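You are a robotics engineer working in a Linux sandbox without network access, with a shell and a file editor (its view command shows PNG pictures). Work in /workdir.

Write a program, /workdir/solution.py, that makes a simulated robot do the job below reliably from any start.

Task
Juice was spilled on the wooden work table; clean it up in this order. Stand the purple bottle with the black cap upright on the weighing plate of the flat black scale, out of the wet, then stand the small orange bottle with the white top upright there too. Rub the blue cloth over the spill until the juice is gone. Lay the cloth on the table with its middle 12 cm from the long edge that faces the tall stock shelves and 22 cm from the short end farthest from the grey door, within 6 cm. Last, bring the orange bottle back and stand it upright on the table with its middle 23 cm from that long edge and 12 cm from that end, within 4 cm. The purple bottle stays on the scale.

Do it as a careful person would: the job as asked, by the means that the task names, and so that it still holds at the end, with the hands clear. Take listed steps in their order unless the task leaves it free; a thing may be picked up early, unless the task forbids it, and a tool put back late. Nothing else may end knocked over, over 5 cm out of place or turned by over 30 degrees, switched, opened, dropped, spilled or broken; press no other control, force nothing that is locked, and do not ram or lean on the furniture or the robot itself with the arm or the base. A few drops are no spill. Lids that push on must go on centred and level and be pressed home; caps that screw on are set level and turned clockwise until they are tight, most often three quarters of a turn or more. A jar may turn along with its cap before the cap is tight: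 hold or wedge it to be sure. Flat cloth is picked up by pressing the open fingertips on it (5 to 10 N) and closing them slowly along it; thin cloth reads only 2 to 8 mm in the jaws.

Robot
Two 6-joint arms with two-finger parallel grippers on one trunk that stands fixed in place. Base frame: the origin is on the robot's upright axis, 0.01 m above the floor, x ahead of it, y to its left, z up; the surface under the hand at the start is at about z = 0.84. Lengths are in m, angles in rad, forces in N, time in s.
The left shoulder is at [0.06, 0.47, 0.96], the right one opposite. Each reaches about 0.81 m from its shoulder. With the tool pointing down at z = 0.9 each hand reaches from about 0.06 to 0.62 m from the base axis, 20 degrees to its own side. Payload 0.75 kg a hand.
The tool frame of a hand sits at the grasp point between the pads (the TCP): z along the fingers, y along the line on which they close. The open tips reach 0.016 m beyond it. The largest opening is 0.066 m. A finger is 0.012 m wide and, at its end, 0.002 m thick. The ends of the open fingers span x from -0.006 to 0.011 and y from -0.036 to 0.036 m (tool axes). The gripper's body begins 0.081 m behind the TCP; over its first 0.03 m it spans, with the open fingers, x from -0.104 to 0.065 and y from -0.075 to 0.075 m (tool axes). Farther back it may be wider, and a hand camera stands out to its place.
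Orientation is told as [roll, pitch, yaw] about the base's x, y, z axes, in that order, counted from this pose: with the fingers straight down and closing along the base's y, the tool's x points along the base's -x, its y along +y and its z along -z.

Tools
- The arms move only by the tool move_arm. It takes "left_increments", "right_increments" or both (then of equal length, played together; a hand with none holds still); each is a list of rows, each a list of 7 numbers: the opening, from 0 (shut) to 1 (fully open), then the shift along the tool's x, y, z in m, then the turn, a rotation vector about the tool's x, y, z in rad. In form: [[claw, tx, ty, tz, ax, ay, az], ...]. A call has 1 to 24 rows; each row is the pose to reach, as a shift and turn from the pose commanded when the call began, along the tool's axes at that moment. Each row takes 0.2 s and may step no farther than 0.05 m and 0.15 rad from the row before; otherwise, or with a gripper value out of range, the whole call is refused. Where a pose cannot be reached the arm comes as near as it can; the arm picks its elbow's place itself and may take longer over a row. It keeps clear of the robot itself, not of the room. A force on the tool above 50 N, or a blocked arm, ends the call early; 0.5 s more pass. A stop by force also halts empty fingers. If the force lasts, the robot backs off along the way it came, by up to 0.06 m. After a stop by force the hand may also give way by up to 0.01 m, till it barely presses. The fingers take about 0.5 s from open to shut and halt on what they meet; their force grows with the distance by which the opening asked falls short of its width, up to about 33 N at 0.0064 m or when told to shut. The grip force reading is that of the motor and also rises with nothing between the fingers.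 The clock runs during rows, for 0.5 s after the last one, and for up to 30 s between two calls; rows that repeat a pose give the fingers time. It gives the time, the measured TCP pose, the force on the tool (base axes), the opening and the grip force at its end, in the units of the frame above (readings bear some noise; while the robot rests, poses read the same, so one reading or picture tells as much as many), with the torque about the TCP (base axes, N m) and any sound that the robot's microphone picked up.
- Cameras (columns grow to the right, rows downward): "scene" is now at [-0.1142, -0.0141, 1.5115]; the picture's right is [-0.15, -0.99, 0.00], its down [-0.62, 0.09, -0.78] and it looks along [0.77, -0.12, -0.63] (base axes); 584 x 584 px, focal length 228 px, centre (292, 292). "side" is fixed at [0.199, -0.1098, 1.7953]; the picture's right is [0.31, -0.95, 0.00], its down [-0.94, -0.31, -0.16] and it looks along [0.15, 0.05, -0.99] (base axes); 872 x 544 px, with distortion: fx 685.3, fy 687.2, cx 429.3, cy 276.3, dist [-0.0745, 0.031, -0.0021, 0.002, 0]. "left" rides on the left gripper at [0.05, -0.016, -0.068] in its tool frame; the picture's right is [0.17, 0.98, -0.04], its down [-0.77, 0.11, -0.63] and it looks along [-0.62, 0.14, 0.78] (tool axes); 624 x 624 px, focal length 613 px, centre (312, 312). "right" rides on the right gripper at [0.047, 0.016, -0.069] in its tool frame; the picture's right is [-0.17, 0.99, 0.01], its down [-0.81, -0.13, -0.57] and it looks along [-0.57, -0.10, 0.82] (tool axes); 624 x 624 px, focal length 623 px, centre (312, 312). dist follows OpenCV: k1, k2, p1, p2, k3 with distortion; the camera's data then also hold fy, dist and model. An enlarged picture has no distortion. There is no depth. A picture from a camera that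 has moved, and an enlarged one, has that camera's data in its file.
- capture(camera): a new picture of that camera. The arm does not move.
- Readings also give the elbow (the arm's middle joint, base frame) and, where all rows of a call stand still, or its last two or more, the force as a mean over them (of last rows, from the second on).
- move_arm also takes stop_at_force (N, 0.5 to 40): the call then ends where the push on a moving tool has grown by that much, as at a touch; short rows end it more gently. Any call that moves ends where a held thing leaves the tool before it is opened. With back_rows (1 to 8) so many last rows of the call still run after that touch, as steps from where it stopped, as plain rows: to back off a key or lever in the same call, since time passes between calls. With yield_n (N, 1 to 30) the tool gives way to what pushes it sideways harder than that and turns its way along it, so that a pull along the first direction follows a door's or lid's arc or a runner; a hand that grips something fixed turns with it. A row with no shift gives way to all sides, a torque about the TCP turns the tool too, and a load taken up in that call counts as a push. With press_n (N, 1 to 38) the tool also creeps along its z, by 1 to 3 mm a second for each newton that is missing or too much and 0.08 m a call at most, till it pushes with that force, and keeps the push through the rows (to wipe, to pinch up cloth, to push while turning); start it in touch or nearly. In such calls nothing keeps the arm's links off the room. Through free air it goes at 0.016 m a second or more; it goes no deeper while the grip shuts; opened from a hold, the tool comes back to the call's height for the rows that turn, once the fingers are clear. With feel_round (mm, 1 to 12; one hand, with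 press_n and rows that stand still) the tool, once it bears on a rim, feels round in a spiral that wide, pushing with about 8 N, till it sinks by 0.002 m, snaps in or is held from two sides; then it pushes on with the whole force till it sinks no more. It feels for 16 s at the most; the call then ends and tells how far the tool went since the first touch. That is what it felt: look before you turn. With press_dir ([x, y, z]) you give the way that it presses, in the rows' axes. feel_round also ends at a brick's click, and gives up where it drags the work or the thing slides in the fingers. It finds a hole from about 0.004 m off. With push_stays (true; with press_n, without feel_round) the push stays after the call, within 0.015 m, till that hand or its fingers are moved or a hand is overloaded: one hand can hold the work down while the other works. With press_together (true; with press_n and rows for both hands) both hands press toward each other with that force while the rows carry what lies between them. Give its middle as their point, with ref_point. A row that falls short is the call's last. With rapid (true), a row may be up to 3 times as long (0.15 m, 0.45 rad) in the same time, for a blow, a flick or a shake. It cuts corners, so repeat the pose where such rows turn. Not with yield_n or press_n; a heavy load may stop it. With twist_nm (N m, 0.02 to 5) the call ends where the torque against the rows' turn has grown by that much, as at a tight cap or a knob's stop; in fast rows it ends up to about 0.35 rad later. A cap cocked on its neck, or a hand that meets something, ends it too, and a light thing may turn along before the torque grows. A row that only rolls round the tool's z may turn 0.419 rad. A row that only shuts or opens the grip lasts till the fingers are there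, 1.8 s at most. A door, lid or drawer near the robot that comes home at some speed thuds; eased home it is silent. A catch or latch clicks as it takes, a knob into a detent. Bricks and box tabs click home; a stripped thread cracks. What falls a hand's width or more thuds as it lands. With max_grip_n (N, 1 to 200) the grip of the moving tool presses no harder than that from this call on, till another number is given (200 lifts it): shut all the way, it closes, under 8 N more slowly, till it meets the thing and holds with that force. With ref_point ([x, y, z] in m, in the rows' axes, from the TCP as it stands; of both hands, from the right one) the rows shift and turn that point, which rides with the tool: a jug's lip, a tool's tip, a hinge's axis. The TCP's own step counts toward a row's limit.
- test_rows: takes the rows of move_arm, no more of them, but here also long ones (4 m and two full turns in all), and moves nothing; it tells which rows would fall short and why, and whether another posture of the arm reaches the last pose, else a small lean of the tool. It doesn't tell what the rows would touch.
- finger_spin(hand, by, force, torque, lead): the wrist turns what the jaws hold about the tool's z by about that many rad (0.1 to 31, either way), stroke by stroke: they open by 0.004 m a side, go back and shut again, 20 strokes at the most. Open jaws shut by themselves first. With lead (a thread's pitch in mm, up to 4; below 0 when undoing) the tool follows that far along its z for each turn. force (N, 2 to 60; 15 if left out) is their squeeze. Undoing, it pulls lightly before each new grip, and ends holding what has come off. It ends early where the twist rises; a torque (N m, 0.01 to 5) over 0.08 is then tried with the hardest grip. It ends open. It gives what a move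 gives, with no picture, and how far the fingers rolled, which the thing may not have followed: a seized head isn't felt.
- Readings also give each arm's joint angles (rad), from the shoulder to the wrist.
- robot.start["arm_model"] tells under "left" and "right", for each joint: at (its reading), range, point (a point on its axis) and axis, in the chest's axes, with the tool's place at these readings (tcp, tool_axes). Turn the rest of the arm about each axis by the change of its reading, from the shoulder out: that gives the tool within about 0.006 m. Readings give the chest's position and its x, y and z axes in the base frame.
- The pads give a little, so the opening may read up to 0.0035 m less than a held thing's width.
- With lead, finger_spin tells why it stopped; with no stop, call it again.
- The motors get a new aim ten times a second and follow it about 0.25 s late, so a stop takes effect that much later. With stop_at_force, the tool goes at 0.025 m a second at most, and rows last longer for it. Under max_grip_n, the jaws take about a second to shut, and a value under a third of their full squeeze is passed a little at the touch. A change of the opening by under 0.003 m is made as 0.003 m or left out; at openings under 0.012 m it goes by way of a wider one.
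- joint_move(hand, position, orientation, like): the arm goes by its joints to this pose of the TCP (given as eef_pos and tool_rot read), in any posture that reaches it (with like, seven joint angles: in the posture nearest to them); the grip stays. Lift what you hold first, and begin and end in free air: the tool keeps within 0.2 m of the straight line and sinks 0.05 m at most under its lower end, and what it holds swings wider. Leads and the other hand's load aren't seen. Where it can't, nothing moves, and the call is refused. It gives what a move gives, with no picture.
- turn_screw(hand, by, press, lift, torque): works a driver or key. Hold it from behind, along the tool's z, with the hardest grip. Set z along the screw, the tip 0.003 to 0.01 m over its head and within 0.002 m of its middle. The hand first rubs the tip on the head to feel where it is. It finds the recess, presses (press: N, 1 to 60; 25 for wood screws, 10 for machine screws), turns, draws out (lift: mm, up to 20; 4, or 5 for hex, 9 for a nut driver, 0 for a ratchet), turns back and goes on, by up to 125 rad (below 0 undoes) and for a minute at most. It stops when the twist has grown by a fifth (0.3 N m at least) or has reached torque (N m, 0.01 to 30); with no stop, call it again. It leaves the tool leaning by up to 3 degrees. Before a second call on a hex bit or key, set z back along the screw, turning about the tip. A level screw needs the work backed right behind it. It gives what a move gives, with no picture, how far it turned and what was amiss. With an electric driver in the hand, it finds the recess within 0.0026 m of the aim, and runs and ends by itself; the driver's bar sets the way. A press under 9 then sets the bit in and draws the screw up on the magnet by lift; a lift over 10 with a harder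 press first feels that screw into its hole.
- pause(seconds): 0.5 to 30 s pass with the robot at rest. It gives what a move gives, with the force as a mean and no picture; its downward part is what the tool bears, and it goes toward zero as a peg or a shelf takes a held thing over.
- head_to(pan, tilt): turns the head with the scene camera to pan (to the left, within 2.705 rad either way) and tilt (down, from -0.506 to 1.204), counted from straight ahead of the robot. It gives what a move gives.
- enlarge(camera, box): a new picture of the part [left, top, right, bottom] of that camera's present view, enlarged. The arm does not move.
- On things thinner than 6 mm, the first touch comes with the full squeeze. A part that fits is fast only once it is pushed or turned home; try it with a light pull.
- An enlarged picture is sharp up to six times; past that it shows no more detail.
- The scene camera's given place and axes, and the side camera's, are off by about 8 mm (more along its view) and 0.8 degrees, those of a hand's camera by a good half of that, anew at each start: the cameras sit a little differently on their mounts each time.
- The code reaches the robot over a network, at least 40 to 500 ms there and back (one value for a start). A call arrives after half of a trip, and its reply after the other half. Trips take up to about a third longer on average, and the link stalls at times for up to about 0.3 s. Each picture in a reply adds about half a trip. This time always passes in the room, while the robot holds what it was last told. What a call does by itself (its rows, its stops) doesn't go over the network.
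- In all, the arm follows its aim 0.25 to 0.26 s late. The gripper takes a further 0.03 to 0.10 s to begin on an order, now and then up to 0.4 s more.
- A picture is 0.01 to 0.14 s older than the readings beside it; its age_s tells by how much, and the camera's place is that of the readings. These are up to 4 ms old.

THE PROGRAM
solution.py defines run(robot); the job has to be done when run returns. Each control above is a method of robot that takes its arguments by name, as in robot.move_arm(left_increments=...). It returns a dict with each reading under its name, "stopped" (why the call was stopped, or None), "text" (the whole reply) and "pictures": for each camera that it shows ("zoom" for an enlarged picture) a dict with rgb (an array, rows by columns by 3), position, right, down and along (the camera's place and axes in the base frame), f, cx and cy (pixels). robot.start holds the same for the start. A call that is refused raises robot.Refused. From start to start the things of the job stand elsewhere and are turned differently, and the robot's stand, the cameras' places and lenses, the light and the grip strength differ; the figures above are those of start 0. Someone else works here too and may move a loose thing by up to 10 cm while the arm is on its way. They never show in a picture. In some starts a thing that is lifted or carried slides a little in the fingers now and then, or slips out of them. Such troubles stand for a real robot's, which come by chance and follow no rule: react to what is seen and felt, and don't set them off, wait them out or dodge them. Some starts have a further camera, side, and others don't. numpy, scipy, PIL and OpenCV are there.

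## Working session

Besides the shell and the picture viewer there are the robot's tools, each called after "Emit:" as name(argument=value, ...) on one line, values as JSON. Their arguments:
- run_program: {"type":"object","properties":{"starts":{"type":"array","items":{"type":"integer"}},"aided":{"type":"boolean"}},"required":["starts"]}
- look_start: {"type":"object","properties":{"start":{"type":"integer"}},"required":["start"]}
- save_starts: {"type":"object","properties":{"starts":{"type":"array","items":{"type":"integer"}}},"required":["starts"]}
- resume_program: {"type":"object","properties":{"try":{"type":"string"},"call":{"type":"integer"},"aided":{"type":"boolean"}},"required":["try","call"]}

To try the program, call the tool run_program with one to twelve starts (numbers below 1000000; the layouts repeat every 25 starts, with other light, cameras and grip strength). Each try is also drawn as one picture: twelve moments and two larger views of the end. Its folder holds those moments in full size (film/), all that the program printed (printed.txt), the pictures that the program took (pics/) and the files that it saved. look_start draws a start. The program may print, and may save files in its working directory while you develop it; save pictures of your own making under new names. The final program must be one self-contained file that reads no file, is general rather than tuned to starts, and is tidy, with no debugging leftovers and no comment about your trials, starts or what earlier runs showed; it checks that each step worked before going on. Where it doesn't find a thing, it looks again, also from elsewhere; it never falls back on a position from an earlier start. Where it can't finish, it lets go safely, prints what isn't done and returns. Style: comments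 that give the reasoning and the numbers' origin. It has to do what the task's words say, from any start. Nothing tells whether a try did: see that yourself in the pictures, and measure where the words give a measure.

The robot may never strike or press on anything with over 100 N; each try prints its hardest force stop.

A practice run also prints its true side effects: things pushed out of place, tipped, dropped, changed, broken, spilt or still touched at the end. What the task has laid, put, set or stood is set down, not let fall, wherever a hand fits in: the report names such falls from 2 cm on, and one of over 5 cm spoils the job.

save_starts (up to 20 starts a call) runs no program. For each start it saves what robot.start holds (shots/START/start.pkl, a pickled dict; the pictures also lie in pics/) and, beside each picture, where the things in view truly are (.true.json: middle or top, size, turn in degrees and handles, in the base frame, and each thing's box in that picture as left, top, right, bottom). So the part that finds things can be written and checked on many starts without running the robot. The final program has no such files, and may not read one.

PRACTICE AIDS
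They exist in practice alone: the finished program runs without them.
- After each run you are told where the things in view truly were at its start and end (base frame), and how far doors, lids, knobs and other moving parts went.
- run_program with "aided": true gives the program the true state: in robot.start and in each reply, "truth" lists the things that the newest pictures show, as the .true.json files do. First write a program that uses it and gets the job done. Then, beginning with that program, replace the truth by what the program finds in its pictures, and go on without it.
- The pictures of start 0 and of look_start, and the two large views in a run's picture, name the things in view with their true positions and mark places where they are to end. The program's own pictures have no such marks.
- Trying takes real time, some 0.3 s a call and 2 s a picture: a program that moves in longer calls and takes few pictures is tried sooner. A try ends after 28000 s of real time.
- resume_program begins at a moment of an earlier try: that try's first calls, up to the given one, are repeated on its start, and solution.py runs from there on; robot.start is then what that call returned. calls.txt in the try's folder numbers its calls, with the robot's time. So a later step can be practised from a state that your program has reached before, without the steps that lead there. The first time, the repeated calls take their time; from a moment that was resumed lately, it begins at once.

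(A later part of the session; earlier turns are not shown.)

```bash
cd /workdir; ls; ls dev; wc -l dev/a_vision.py dev/b_arm.py dev/c_job.py dev/d_debug.py; cat dev/a_vision.py
```

```text
__pycache__
dev
pics
runs
shots
solution.py
start0
a_vision.py
aided1.py
aided2.py
aided3.py
b_arm.py
build.sh
c_job.py
core0.py
cstat.py
d_debug.py
ds.py
feat.py
final.py
kin.py
m_scene1.png
m_side1.png
m_side2.png
mont.py
o.png
out.sh
resid.py
summ.py
t_bot.py
t_c.py
t_fing.py
t_scene.py
t_v.py
tips.py
v0.py
  432 dev/a_vision.py
  141 dev/b_arm.py
  501 dev/c_job.py
   63 dev/d_debug.py
 1137 total
"""Clear two bottles onto the scale, wipe up the juice, lay the cloth aside, bring one bottle back.

The head camera maps the table with both arms out of its way, and every step is checked on such a
map before the next one begins. The map may be 2 cm off as a whole, so a bottle is gripped by what
the hand's own camera sees. The difference between the two sightings then carries other places on
the map over to that arm. Heights are finished by touch.

Lengths are in m, angles in rad, forces in N. The things' proportions and colours are read off
pictures of them; their size is fitted anew at each sighting.
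"""
from collections import namedtuple
from contextlib import contextmanager, suppress

import cv2
import numpy as np
from scipy import ndimage
from scipy.optimize import least_squares
from scipy.spatial.transform import Rotation

UP = np.array([0.0, 0.0, 1.0])
FLAT = np.array([1.0, 1.0, 0.0])

# The task's measures: from the long edge, from the short end. The robot stands at the end that is
# farthest from the door with the shelves on its left, so these are its left and near edges.
CLOTH_PLACE = np.array([0.12, 0.22])
BOTTLE_PLACE = np.array([0.23, 0.12])

# The map is a top view of the arms' reach in 2 mm cells, on a plane at about the table's height.
# What the real height differs by is measured along with the map's other errors.
MAP_Z = 0.85
CELL = 0.002
MAP = np.mgrid[0.85:0.15:-CELL, 0.5:-0.6:-CELL, MAP_Z:MAP_Z + 1][..., 0].transpose(1, 2, 0)

# The scale is a rounded slab. Its display and tare button take up one end, which leaves a plate of
# 0.146 by 0.14 whose middle lies a little toward the other end.
SCALE_HALF = np.array([0.11, 0.085])
SCALE_TOP = 0.018
PLATE_SHIFT = 0.018
PLATE_HALF = 0.07


class Setback(Exception):
    """Something went wrong that a fresh look and another attempt may mend."""


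class Lost(Exception):
    """A step can't be finished."""


def ramp(x, low, high):
    return np.clip((x - low) / (high - low), 0, 1)


def length(v):
    return np.linalg.norm(v, axis=-1)


def heading(angle):
    return np.array([np.cos(angle), np.sin(angle), 0.0])


def bearing(v):
    return np.arctan2(v[1], v[0])


def turned(rotation_vector):
    return Rotation.from_rotvec(rotation_vector).as_matrix()


def swing(start, end):
    """The rotation vector that takes one unit vector to another by the shortest way."""
    normal = np.cross(start, end)
    return normal / max(length(normal), 1e-9) * np.arctan2(length(normal), start @ end)


def lathe(profile):
    """Points on a round solid, from its (height, radius) pairs."""
    return np.array([radius * heading(angle) + height * UP for height, radius in profile
                     for angle in np.radians(np.arange(0, 360, 15))])


def disc(radius):
    return cv2.getStructuringElement(cv2.MORPH_ELLIPSE, (2 * int(radius) + 1,) * 2)


# body, cap: its two convex parts.  hold: grip height, at the widest part and near the mass centre.
# lean: least outward lean of the hand, so that its body stays clear of a neighbouring bottle.
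# stations: (back, up) of the TCP from the foot, where the hand camera has the whole bottle in view.
Bottle = namedtuple("Bottle", "colour body cap radius height hold lean stations")
PURPLE = Bottle("purple", lathe([(0.0115, 0.0233), (0.0845, 0.0233), (0.101, 0.018)]),
                lathe([(0.101, 0.0186), (0.119, 0.0186)]), radius=0.0233, height=0.119,
                hold=0.06, lean=0.1, stations=((0.075, 0.19), (0.04, 0.155)))
ORANGE = Bottle("orange", lathe([(0.002, 0.0148), (0.019, 0.0162), (0.0305, 0.0149), (0.055, 0.0096)]),
                lathe([(0.055, 0.01), (0.084, 0.01)]), radius=0.0162, height=0.084,
                hold=0.031, lean=0.35, stations=((0.09, 0.13), (0.05, 0.075)))

# A bottle as fitted to pictures. wrist: how the hand is turned against its reading.
# match: the share of its outline that the pictures bear out.
Sighting = namedtuple("Sighting", "foot axis wrist match")


# ---------------------------------------------------------------------------------------- seeing

def sample(image, pixels):
    pixels = pixels.astype(np.float32)
    return cv2.remap(image, pixels[..., 0], pixels[..., 1], cv2.INTER_LINEAR,
                     borderMode=cv2.BORDER_REPLICATE)


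class View:
    """A picture with its camera. Colours are logarithms of their ratio to the table's wood, which
    cancels the lamps' and the camera's cast."""

    def __init__(self, camera, picture, wood):
        self.camera = camera
        self.eye = np.array(picture["position"], float)
        self.axes = np.array([picture["right"], picture["down"], picture["along"]], float)
        self.focal = picture["f"]
        self.centre = np.array([picture["cx"], picture["cy"]]) - 0.5
        self.size = np.array(picture["rgb"].shape[1::-1])
        self.tcp, self.tool = self.eye, np.eye(3)

        # Wood is the commonest warm, bright colour before the robot. A picture with next to none
        # of it goes by the same camera's last one.
        rgb = cv2.GaussianBlur(picture["rgb"].astype(np.float32), (0, 0), 1.0)
        pixels = self.project(np.mgrid[0.33:0.75:0.005, -0.4:0.25:0.005, MAP_Z:MAP_Z + 1].T[0])
        found = sample(rgb, pixels)[self.shows(pixels)]
        found = found[(found[:, 0] > 1.15 * found[:, 2]) & (found[:, 1] > 50)]
        if len(found) > 100:
            wood = np.median(found, axis=0)
        self.wood = np.median(rgb, axis=(0, 1)) if wood is None else wood

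        log = np.log(rgb / self.wood + 0.05)  # the offset quiets the grain in black things
        red, blue, light = log[..., 0] - log[..., 1], log[..., 2] - log[..., 1], log[..., 1]
        self.tone = np.dstack([2 * red, 2 * blue, light])
        # Typical (red, blue): purple (0.2, 0.65), orange (0.6, -0.5), cloth (-0.35, 0.5), white
        # (-0.15, 0.3), teal (-0.55, 0.3), red (1.1, 0), shaded wood (0.1, -0.1). The ramps lie between.
        self.colour = {
            "purple": ramp(blue, 0.25, 0.5) * ramp(red, -0.15, 0.03) * ramp(red, 0.8, 0.6),
            "orange": ramp(red, 0.15, 0.45) * ramp(blue, 0.1, -0.15),
            "blue": (ramp(blue - red, 0.4, 0.6) * ramp(red, -0.1, -0.2)
                     * ramp(blue + red, -0.2, -0.05) * ramp(light, 0.3, 0.1)),
            "black": ramp(light, -0.55, -1.0)}

    def project(self, points):
        seen = (points - self.eye) @ self.axes.T
        return self.centre + self.focal * seen[..., :2] / np.maximum(seen[..., 2:], 0.005)

    def shows(self, pixels):
        return np.all((pixels >= 2) & (pixels < self.size - 2), axis=-1)

    def ground(self, pixel, z):
        ray = np.append((pixel - self.centre) / self.focal, 1) @ self.axes
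        return self.eye + ray * (z - self.eye[2]) / min(ray[2], -0.01)

    def mapped(self, image, height=0.0):
        """The image as seen from above, for things of that height; zero outside the picture."""
        pixels = self.project(MAP + height * UP)
        top = sample(image, pixels)
        top[~self.shows(pixels)] = 0
        return top

    def share(self, colour, points):
        """How much of the points' hull has this colour."""
        mask = np.zeros(self.size[::-1], np.uint8)
        cv2.fillConvexPoly(mask, cv2.convexHull(self.project(points).astype(np.int32)), 1)
        return self.colour[colour][mask > 0].sum() / max(mask.sum(), 1)

    def patches(self, bottle, z):
        """Pixels at the middles of bottle-sized patches of the bottle's colour, largest first."""
        mask = cv2.morphologyEx((self.colour[bottle.colour] > 0.6).astype(np.uint8), cv2.MORPH_OPEN, disc(1))
        radius = self.focal * bottle.radius / length(self.ground(self.centre, z) - self.eye)
        mask = cv2.morphologyEx(mask, cv2.MORPH_CLOSE, disc(min(radius, 30)))  # bridges the label
        _, _, stats, middles = cv2.connectedComponentsWithStats(mask)
        areas = stats[1:, cv2.CC_STAT_AREA]
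        return [middles[1 + k] for k in np.argsort(-areas) if areas[k] > 0.5 * radius ** 2]


def outline(pixels, count=60):
    """Evenly spaced points round the pixels' hull, as weights of the pixels, and outward normals."""
    ring = cv2.convexHull(pixels.astype(np.float32), returnPoints=False)[:, 0]
    ring = np.append(ring, ring[0])
    sides = np.diff(pixels[ring], axis=0)
    run = np.append(0, np.cumsum(length(sides)))
    at = (np.arange(count) + 0.5) * run[-1] / count
    side = np.searchsorted(run, at) - 1
    part = (at - run[side]) / length(sides[side])
    weights = np.zeros((count, len(pixels)))
    weights[np.arange(count), ring[side]] = 1 - part
    weights[np.arange(count), ring[side + 1]] = part
    return weights, sides[side, ::-1] * [1, -1] / length(sides[side])[:, None]


def nearest_edges(image, pixels, normals, reach):
    """The best edge within reach along each normal, and how clear it is (0 to 1). In a single
    colour's image an edge is where that colour ends; in the tone image it is any change."""
    steps = np.arange(-reach - 3, reach + 4)
    profile = sample(image, pixels[:, None] + steps[:, None] * normals[:, None])
    drop = ndimage.correlate1d(profile, np.array([1, 1, 1, 0, -1, -1, -1]) / 3, axis=1)[:, 3:-3]
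    steps = steps[3:-3]
    if drop.ndim == 3:
        drop = length(drop) / (length(drop) + 0.25)
    best = np.argmax(drop * (1 - 0.4 * (steps / reach) ** 2), axis=1)
    return pixels + steps[best, None] * normals, ramp(drop[np.arange(len(best)), best], 0.15, 0.5)


def fit_outlines(model, guess, spread, reaches):
    """Pull a model's outlines onto the edges in the pictures, searching ever fewer pixels far.

    model(values) lists (view, pixels of a convex part, image in which its edge shows). The values
    are held to the guess with the given spreads. Returns them and the share of outline found."""
    guess, spread = np.array(guess), np.array(spread)
    change = np.zeros(len(guess))
    for reach in reaches:
        targets, clear, shown = [], [], []
        for view, pixels, image in model(guess + change * spread):
            weights, normals = outline(pixels)
            edges, strength = nearest_edges(image, weights @ pixels, normals, reach)
            targets.append((weights, normals, edges))
            shown.append(view.shows(weights @ pixels))
            clear.append(strength * shown[-1])
        clear = np.concatenate(clear)

        def misses(x):
            return np.concatenate([np.sum((weights @ part[1] - edges) * normals, axis=1)
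                                   for part, (weights, normals, edges) in zip(model(guess + x * spread), targets)])

        def cost(x):  # Cauchy loss: labels, shadows and fingers in front count for little
            miss = misses(x) / max(1.5, reach / 5)
            return np.append(np.sign(miss) * np.sqrt(clear * np.log1p(miss ** 2)), x)

        change = least_squares(cost, change, method="lm", xtol=1e-3, ftol=1e-3).x
    return guess + change * spread, clear[abs(misses(change)) < 2.5].sum() / max(np.sum(shown), 30)


def fit_bottle(bottle, views, guess, spread, sway, wrist, reaches=(30, 20, 10, 5)):
    """Refine a sighting in one view or two. spread, sway and wrist say how far its foot, its axis
    and the hand's turn may be off. The joints have some 2 mm of play, so an earlier view may
    disagree with the last one by that much."""
    def model(x):
        frame = turned(x[3:6]) @ turned(swing(UP, guess.axis))
        parts = []
        for view in views:
            foot = x[:3] if view is views[-1] else x[:3] + x[9:12]
            for solid, image in ((bottle.body, view.colour[bottle.colour]), (bottle.cap, view.tone)):
                points = foot + x[12] * solid @ frame.T
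                points = view.tcp + (points - view.tcp) @ turned(view.tool @ x[6:9])
                parts.append((view, view.project(points), image))
        return parts

    x, match = fit_outlines(model, [*guess.foot, 0, 0, 0, *guess.wrist, 0, 0, 0, 1],
                            [*spread, *[sway] * 3, *[wrist] * 3, *[0.001] * 3, 0.015], reaches)
    axis = turned(x[3:6]) @ guess.axis
    # An outline alone could be anything's; the label leaves over a third of the body its colour.
    view = views[-1]
    body = view.tcp + (x[:3] + bottle.body @ turned(swing(UP, axis)).T - view.tcp) @ turned(view.tool @ x[6:9])
    return Sighting(x[:3], axis, x[6:9], match * ramp(view.share(bottle.colour, body), 0.1, 0.3))


def slide_onto(bottle, view, guess, reach):
    """Shift a guess, at its height and by about reach at most, to where the picture has the
    bottle's colour on the body but neither on the cap nor round it. Done at a quarter of the size."""
    frame = turned(swing(UP, guess.axis))
    waist = guess.foot + bottle.hold * guess.axis
    middle = view.project(waist)
    masks = np.zeros((2, 161, 161), np.uint8)
    for mask, solid in zip(masks, (bottle.body, bottle.cap)):
        pixels = (view.project(guess.foot + solid @ frame.T) - middle) / 4 + 80.5
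        cv2.fillConvexPoly(mask, cv2.convexHull(pixels.astype(np.int32)), 1)
    body = masks[0] > masks[1] * ((view.eye - waist) @ guess.axis > 0)
    template = 2.0 * body - cv2.dilate(masks.max(axis=0), disc(3))
    colour = cv2.resize(view.colour[bottle.colour], None, fx=0.25, fy=0.25, interpolation=cv2.INTER_AREA)
    score = cv2.filter2D(colour, -1, template, borderType=cv2.BORDER_CONSTANT)
    pixels = 4 * np.dstack(np.indices(score.shape)[::-1]) + 1.5
    score[length(pixels - middle) > view.focal * reach / length(view.eye - waist)] = -np.inf
    return guess._replace(foot=guess.foot + view.ground(pixels.reshape(-1, 2)[score.argmax()], waist[2]) - waist)


def best_of(sightings):
    return max(sightings, key=lambda seen: seen.match, default=Sighting(None, None, None, 0))


def find_edge(view, outward, pivot, farthest):
    """The table's edge in about this direction from the pivot, as (normal, offset), or None.

    It is the 0.6 m line with the most change across it and nothing but wood just inside it."""
    offsets = np.arange(0.05, farthest, CELL)
    best, edge = 0.18, None  # the joints between the planks reach 0.15
    for angle in outward + np.radians(np.arange(-20, 20, 0.25)):
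        normal = heading(angle)
        line = pivot + np.linspace(-0.3, 0.3, 80)[:, None] * np.cross(UP, normal)
        tone = sample(view.tone, view.project(line[:, None] + offsets[:, None] * normal))
        change = np.tanh(length(ndimage.correlate1d(tone, [0.5, 0.5, 0, -0.5, -0.5], axis=1)))
        foreign = ramp(length(tone), 0.5, 0.9).mean(axis=0)
        score = change.mean(axis=0) - np.convolve(foreign, [0] + [1 / 15] * 15)[:len(offsets)]
        if score.max() > best:
            best, edge = score.max(), (normal, normal @ pivot + offsets[score.argmax()])
    return edge


class Table:
    """The table's left and near edges, and the finders for what is on it. All is on the map."""

    def __init__(self, edges):
        self.normals = np.array([normal for normal, _ in edges])
        self.offsets = np.array([offset for _, offset in edges])
        self.area = self.holds(MAP)
        self.scale = None  # its middle on the table
        self.scale_axes = None  # rows: toward the display, and across

    @classmethod
    def find(cls, view):
        edges = [find_edge(view, np.pi / 2, np.array([0.65, 0, MAP_Z]), 0.55),
                 find_edge(view, np.pi, np.array([0.5, -0.08, MAP_Z]), 0.36)]
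        return cls(edges) if all(edges) else None

    def measure(self, points):
        """Distances from the long edge and from the short end."""
        return self.offsets - points @ self.normals.T

    def place(self, measures):
        return np.linalg.solve([*self.normals, UP], [*(self.offsets - measures), MAP_Z])

    def holds(self, points, margin=0.0):
        """Whether these lie on the part of the top that is short of the backboard and in reach."""
        measures = self.measure(points)
        return np.all((measures > -margin) & (measures < [0.76, 0.52]), axis=-1)

    def off_scale(self, points):
        return np.max(abs((points - self.scale) @ self.scale_axes.T) - SCALE_HALF, axis=-1)

    def support(self, point, margin=0.0):
        """The height of what a thing at this point stands on."""
        return MAP_Z + SCALE_TOP * (self.off_scale(point) < margin)

    def on_plate(self, far=0.0, left=0.0):
        """A point of the weighing plate, counted from its middle along the plate's own sides."""
        ahead = max([*self.scale_axes, *-self.scale_axes], key=lambda axis: axis[0])
        return (self.scale - PLATE_SHIFT * self.scale_axes[0] + SCALE_TOP * UP
                + far * ahead + left * np.cross(UP, ahead))

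    def bare(self, view):
        """The cells that show wood or juice: no thing, and no deep shadow."""
        red, blue, light = np.moveaxis(cv2.GaussianBlur(view.mapped(view.tone), (0, 0), 1.5), 2, 0)
        return self.area & view.shows(view.project(MAP)) & (light > -0.35) & (red < 0.6) & (blue - red < 0.4)

    def find_scale(self, view):
        """Find the black slab with wood round it. Once known, it is followed from its last place
        (it can have moved by 0.1), which also works with a black arm over part of it."""
        black = view.mapped(view.colour["black"], SCALE_TOP)[::2, ::2]
        cells = MAP[::2, ::2]
        allowed = self.holds(cells, -0.03) if self.scale is None else length(cells - self.scale) < 0.12
        around = np.mgrid[40:-41:-1, 40:-41:-1].transpose(1, 2, 0) * 2 * CELL
        guesses = []
        for angle in np.radians(np.arange(0, 180, 6)):
            off = np.max(abs(around @ turned(angle * UP)[:2, :2]) - SCALE_HALF, axis=2)
            inside, rim = off < -0.004, (off > 0.008) & (off < 0.024)
            score = cv2.filter2D(black, -1, 2 * inside / inside.sum() - rim / rim.sum()) * allowed
            guesses.append((score.max(), *cells.reshape(-1, 3)[score.argmax(), :2], angle))
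        guesses = [max(guesses)[1:]]
        if self.scale is not None:
            guesses.append((*self.scale[:2], bearing(self.scale_axes[0])))

        rounding = lathe([(0.002, 0.018), (SCALE_TOP, 0.018)]) @ turned(0.1 * UP)
        slab = rounding + np.sign(rounding) * [*(SCALE_HALF - 0.018), 0]

        def model(x):
            points = [x[0], x[1], MAP_Z] + x[3] * slab @ turned(x[2] * UP).T
            return [(view, view.project(points), view.colour["black"])]

        x, match = max((fit_outlines(model, [*guess, 1], [0.01, 0.01, 0.1, 0.02], (10, 6, 4, 3))
                        for guess in guesses), key=lambda result: result[1])
        if match < 0.6:
            return None
        middle, along = np.array([x[0], x[1], MAP_Z]), heading(x[2])
        if self.scale is None:  # the lit display makes its end the less black one
            end = np.array([[a, b, SCALE_TOP] for a in (0.065, 0.1) for b in (-0.04, 0.04)]) @ turned(x[2] * UP).T
            flip = view.share("black", middle + end) > view.share("black", middle + end * [-1, -1, 1])
        else:
            flip = along @ self.scale_axes[0] < 0
        along = -along if flip else along
        self.scale, self.scale_axes = middle, np.array([along, np.cross(UP, along)])
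        return middle

    def find_cloth(self, view):
        """The cloth's cells. Even bunched up it covers 30 square cm."""
        blue = (view.mapped(view.colour["blue"], 0.003) > 0.5) & self.holds(MAP, 0.03)
        blue = cv2.morphologyEx(blue.astype(np.uint8), cv2.MORPH_CLOSE, disc(0.01 / CELL))
        labels, _ = ndimage.label(ndimage.binary_fill_holes(blue))
        cloth = labels == 1 + np.argmax(np.bincount(labels.ravel(), minlength=2)[1:])
        return cloth if cloth.sum() * CELL ** 2 > 0.003 else None

    def oddness(self, view):
        """How each bare cell's tone differs from the wood round it, in units of the wood's own
        scatter. Juice is close to wood in colour, but not in a way in which the grain varies."""
        tone = cv2.GaussianBlur(view.mapped(view.tone), (0, 0), 1.5)
        bare = cv2.erode(self.bare(view).astype(np.uint8), disc(0.012 / CELL)) > 0
        wood = bare
        for _ in range(3):
            if wood.sum() < 1000:
                return np.zeros_like(tone)
            weight = wood.astype(np.float32)[..., None]
            odd = tone - (cv2.GaussianBlur(tone * weight, (0, 0), 0.06 / CELL)
                          / (cv2.GaussianBlur(weight, (0, 0), 0.06 / CELL)[..., None] + 1e-6))
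            scatter = np.linalg.cholesky(np.cov(odd[wood].T) + 1e-5 * np.eye(3))
            odd = (odd @ np.linalg.inv(scatter).T * bare[..., None]).astype(np.float32)
            wood = bare & (cv2.GaussianBlur(length(odd), (0, 0), 2) < 3)
        return odd

    def find_spill(self, view):
        """The puddle's cells. Over a 5 cm disc, wood is odd by 4 units at most and juice by 20."""
        odd = self.oddness(view)
        kernel = disc(0.024 / CELL)
        mean = cv2.filter2D(odd, -1, kernel / kernel.sum())
        peak = np.unravel_index(length(mean).argmax(), mean.shape[:2])
        if length(mean[peak]) < 6:
            return None
        labels, _ = ndimage.label(cv2.GaussianBlur(odd, (0, 0), 1) @ mean[peak] > 0.5 * length(mean[peak]) ** 2)
        return labels == labels[peak] if labels[peak] else None

    def sight_bottle(self, bottle, view, pixel):
        """How the bottle at this pixel stands or lies: the best fit of upright and 18 ways of
        lying, each on the table or on the scale as its place demands."""
        sightings = []
        for axis in [UP] + [heading(angle) for angle in np.radians(np.arange(0, 360, 20))]:
            rise = bottle.hold if axis[2] else bottle.radius
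            z = self.support(view.ground(pixel, MAP_Z + SCALE_TOP + rise))
            guess = Sighting(view.ground(pixel, z + rise) - bottle.hold * axis, axis, np.zeros(3), 0)
            sightings.append(fit_bottle(bottle, [view], slide_onto(bottle, view, guess, 0.04), (0.01, 0.01, 0.0005),
                                        sway=0.02 if axis[2] else 0.05,
                                        wrist=0.0001 if view.camera == "scene" else 0.03, reaches=(12, 8, 4)))
        return best_of(sightings)
```

```bash
cd /workdir; cat dev/b_arm.py; cat dev/d_debug.py; cat dev/build.sh
```

```text
# ---------------------------------------------------------------------------------------- moving

FINGERS_DOWN = np.diag([-1.0, 1.0, -1.0])
FULL_OPENING = 0.066
TIP = 0.016  # the fingertips reach this far beyond the TCP
# From the arm's model: the wrist lies 0.2 behind the TCP, and the links take it 0.61 from the
# shoulder. The last 2 cm are left unused, where the elbow straightens.
WRIST = 0.2
REACH = 0.59
# The last 2 cm of a finger (tool axes, y from its pad): a wedge that ends 12 by 2 mm.
FINGER = np.array([[x, y, TIP] for x in (-0.006, 0.006) for y in (0.0005, 0.002)]
                  + [[x, y, TIP - 0.02] for x in (-0.01, 0.01) for y in (0.002, 0.011)])
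TRAVEL_Z = MAP_Z + 0.22  # 6 cm between the fingertips and the tall bottle on the scale


def tool_axes(azimuth, lean):
    """Fingers down, their tips leaning toward the azimuth, and closing across it."""
    return Rotation.from_euler("xyz", [0, -lean, azimuth]).as_matrix() @ FINGERS_DOWN


class Arm:
    """One arm. Rows count from the commanded pose (aim), which is kept apart from the reading."""

    def __init__(self, robot, side):
        self.robot, self.side = robot, side
        sign = 1 if side == "left" else -1
        self.shoulder = np.array([0.06, sign * 0.47, 0.96])
        self.rest = np.array([0.32, sign * 0.44, 1.12])  # beside the table, out of the head's view
        self.parked = False
        self.claw = 1.0
        self.camera_error = None
        self.landmarks = []  # (place on the map, how far from there this arm found it)
        self.read(robot.start)
        self.aim, self.aim_axes = self.tcp, self.axes

    def read(self, reply):
        self.tcp = np.array(reply[self.side + "_eef_pos"])
        self.axes = Rotation.from_euler("xyz", reply[self.side + "_tool_rot"]).as_matrix() @ FINGERS_DOWN
        self.width = reply[self.side + "_width"]
        self.joints = reply[self.side + "_joint angles"]

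    def from_map(self, point):
        """A map point in this arm's readings, going mostly by the nearest landmarks."""
        if not self.landmarks:
            return point
        places, errors = map(np.array, zip(*self.landmarks))
        return point + np.average(errors, axis=0, weights=1 / (length(places - point) ** 2 + 0.05 ** 2))

    def azimuth(self, point):
        return bearing(point - self.shoulder)

    def lean_for(self, point, least=0.0, azimuth=None):
        """The least lean with which the TCP gets to the point and 6 cm above it."""
        azimuth = self.azimuth(point) if azimuth is None else azimuth
        for lean in np.arange(least, 1.3, 0.02):
            if length(point + 0.06 * UP - WRIST * tool_axes(azimuth, lean)[:, 2] - self.shoulder) < REACH:
                return lean
        return np.pi / 2

    def play(self, poses, **options):
        """Run through (TCP, axes, claw) poses, 24 to a call. A stop is a setback."""
        self.parked = False
        for first in range(0, len(poses), 24):
            batch, into_tool = poses[first:first + 24], self.aim_axes.T
            rows = [[float(value) for value in (claw, *into_tool @ (tcp - self.aim),
                                                *Rotation.from_matrix(into_tool @ axes).as_rotvec())]
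                    for tcp, axes, claw in batch]
            if "press_n" in options:
                options["press_dir"] = (into_tool @ -UP).tolist()
            reply = self.robot.move_arm(**{self.side + "_increments": rows}, **options)
            self.read(reply)
            self.aim, self.aim_axes, self.claw = batch[-1]
            if reply["stopped"]:
                self.aim, self.aim_axes = self.tcp, self.axes
                raise Setback(reply["stopped"])
            if "press_n" in options:  # pressing leaves the aim a little under the surface
                self.aim = self.aim * FLAT + (self.tcp[2] - 0.003) * UP

    def go(self, tcp, axes=None, claw=None, step=0.04, dwell=0, **options):
        """Move in a straight line by at most step a row, then hold still for dwell rows."""
        turn = np.zeros(3) if axes is None else Rotation.from_matrix(axes @ self.aim_axes.T).as_rotvec()
        count = int(max(length(tcp - self.aim) / step, length(turn) / 0.13)) + 1
        self.play([(self.aim + part * (tcp - self.aim), turned(part * turn) @ self.aim_axes,
                    self.claw if claw is None else claw)
                   for part in np.minimum(np.arange(1, count + dwell + 1) / count, 1)], **options)

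    def trim(self, tcp):
        """Make up for what the soft joints have left of the way to this point."""
        if length(tcp - self.tcp) > 0.02:
            raise Setback("the hand is held up on its way")
        if length(tcp - self.tcp) > 0.003:
            self.go(self.aim + tcp - self.tcp)

    def work_fingers(self, claw, rows, **options):
        start = min(max(self.width / FULL_OPENING, 0), 1)
        self.play([(self.aim, self.aim_axes, part) for part in [*np.linspace(start, claw, rows), claw]], **options)

    def touch_down(self, force):
        """Creep down till the hand sinks no more. The force reading has too much friction in it to
        show so light a touch, but the height shows it."""
        for rows in [8] + [4] * 15:
            before = self.tcp[2]
            self.go(self.aim, dwell=rows - 1, press_n=force)
            if before - self.tcp[2] < 0.0005:
                return self.tcp[2]
        raise Setback("the hand found nothing to rest on")

    def rise(self):
        """Go up to the travel height, drawing in as far as the arm's reach demands."""
        if self.aim[2] < TRAVEL_Z:
            above, inward = self.aim * FLAT + TRAVEL_Z * UP, -heading(self.azimuth(self.aim))
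            for draw in np.arange(0, 0.2, 0.01):
                if length(above + draw * inward - WRIST * self.aim_axes[:, 2] - self.shoulder) < REACH:
                    break
            self.go(above + draw * inward)

    def travel(self, tcp, axes, claw):
        """Come to a pose from above, and from the shoulder's side, where the arm has the reach."""
        drop = max(TRAVEL_Z - tcp[2], 0)
        self.rise()
        self.go(tcp + drop * (UP - 0.5 * heading(self.azimuth(tcp))), axes, claw)
        self.go(tcp, dwell=1)

    def park(self):
        if not self.parked:
            self.rise()
            self.go(self.rest, FINGERS_DOWN)
            # The only absolute command: it ends any drift between the aim kept here and the robot's.
            self.read(self.robot.joint_move(hand=self.side, position=self.rest.tolist(),
                                            orientation=[0.0, 0.0, 0.0], like=self.joints))
            self.parked = True

    def let_go(self):
        """Lower whatever is held till it rests, open the hand and take it up."""
        if self.claw == 0:
            if self.width > 0.01:
                self.touch_down(5)
            self.work_fingers(1, 4)
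        self.rise()


# ---- development harness: logs only, the job never reads what it records
import pickle as _pk, sys as _sys, builtins as _b, traceback as _tb
np.set_printoptions(precision=3, suppress=True, linewidth=200)
_LOG=[]; _OUT=open('out.txt','w',buffering=1); _S={'t':0,'truth':{}}
def _log(*a): _b.print(f"{_S['t']:6.1f}",*a,file=_OUT)
def print(*a): _b.print(*a); _log('PRINT',*a)
def _who():
    f=_sys._getframe(2); n=[]
    while f and len(n)<3:
        c=f.f_code.co_name
        if c[0] not in '_<' and c not in('play','go','look','look_at'): n.append(c)
        f=f.f_back
    return '<'.join(n)
def _tr():
    o=''
    for k,n in (('talc bottle','P'),('guest shampoo bottle','O')):
        t=_S['truth'].get(k)
        if t: o+=f" {n}[{t['centre'][0]:.3f} {t['centre'][1]:.3f} {t['foot_top_z'][0]:.3f}]/{t['tilt']}"
    t=_S['truth'].get('blue cleaning cloth')
    if t: o+=f" C[{t['centre'][0]:.3f} {t['centre'][1]:.3f}]/{t.get('lies_open')}"
    return o
class _Spy:
    def __init__(s,r): s._r=r; s.start=r.start; s.Refused=r.Refused
    def __getattr__(s,n):
        def _call(**k):
            who=_who(); r=getattr(s._r,n)(**k); _S['t']=r.get('t',_S['t']); _S['truth'].update({t['name']:t for t in r.get('truth',[])})
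            if n in('capture','enlarge'):
                p=list(r['pictures'].values())[0]; a=_S['job'].arms.get(k['camera'])
                _LOG.append(dict(tag=who,cam=k['camera'],pic=p,t=_S['t'],truth=dict(_S['truth']),p=a and a.tcp,R=a and a.axes,w=a and a.width,err=a and a.camera_error)); _log('.pic',len(_LOG)-1,k['camera'],who)
            elif n=='move_arm':
                h='left' if 'left_increments' in k else 'right'
                _log('.mv',h[0],who,len(k[h+'_increments']),np.array(r[h+'_eef_pos']),'w',r[h+'_width'],_tr(),'STOP '+r['stopped'] if r['stopped'] else '',[l for l in r['text'].split('\n') if 'short' in l or 'sound' in l or 'heard' in l] or '')
            return r
        return _call
def _wrap(owner,name,show):
    f=owner[name] if isinstance(owner,dict) else getattr(owner,name)
    def _w(*a,**k):
        r=f(*a,**k); m=show(r,*a)
        if m: _log(name,m)
        return r
    if isinstance(owner,dict): owner[name]=_w
    else: setattr(owner,name,_w)
def _ss(s): return f"foot{s.foot} axis{s.axis.round(2)} wrist{s.wrist.round(2)} m={s.match:.2f}"
_wrap(globals(),'fit_bottle',lambda r,b,v,*a: _sys._getframe(2).f_code.co_name in('home_in','close_on') and f"{v[-1].camera} {_ss(r)}")
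_wrap(globals(),'best_of',lambda r,s: isinstance(s,list) and len(s)>5 and f"upright {s[0].match:.2f} lying {max(q.match for q in s[1:]):.2f}")
_wrap(Job,'find_bottle',lambda r,j,b: f"{b.colour} {_ss(r)} meas{j.table.measure(r.foot)} plate{(r.foot-j.table.on_plate())@j.table.scale_axes.T}{_tr()}")
_wrap(Job,'check_hold',lambda r,j,a,b,h: f"{_ss(r)} kept={r is h} base{a.tcp+a.axes@r.foot}{_tr()}")
_wrap(Job,'calibrate',lambda r,j,a: f"{a.camera_error}")
_wrap(Job,'relay_spot',lambda r,j: f"{r} {j.table.measure(r)}")
_wrap(Job,'film',lambda r,j: f"{length(r).max():.1f}{_tr()}")
_wrap(Job,'find_cloth',lambda r,j: f"{j.table.measure(MAP[r].mean(0))} area {r.sum()*0.04:.0f}{_tr()}")
_wrap(Job,'land_on_cloth',lambda r,j,a,s,ax,c,f: f"z={r:.4f} exp={a.from_map(s)[2]:.4f} roll={ax[2,1]:.3f}/{a.axes[2,1]:.3f} lean={np.arccos(-ax[2,2]):.2f} claw={c}")
_wrap(Job,'pinch_cloth',lambda r,j,a,c: f"w={a.width}{_tr()}")
_wrap(View,'share',lambda r,v,c,p: c=='blue' and f"{r:.2f}")
_wrap(Job,'__init__',lambda r,j,rb: _S.update(job=j))
_run=run
def run(robot):
    _S['truth'].update({t['name']:t for t in robot.start.get('truth',[])})
    try: _run(_Spy(robot))
    except Exception: print(_tb.format_exc())
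    finally: _pk.dump(_LOG,open('log.pkl','wb'))
cd /workdir/dev; cat a_vision.py b_arm.py c_job.py > final.py
cat final.py "$@" > ../solution.py; python3 -m pyflakes final.py 2>/dev/null; python3 -c "import final"
```

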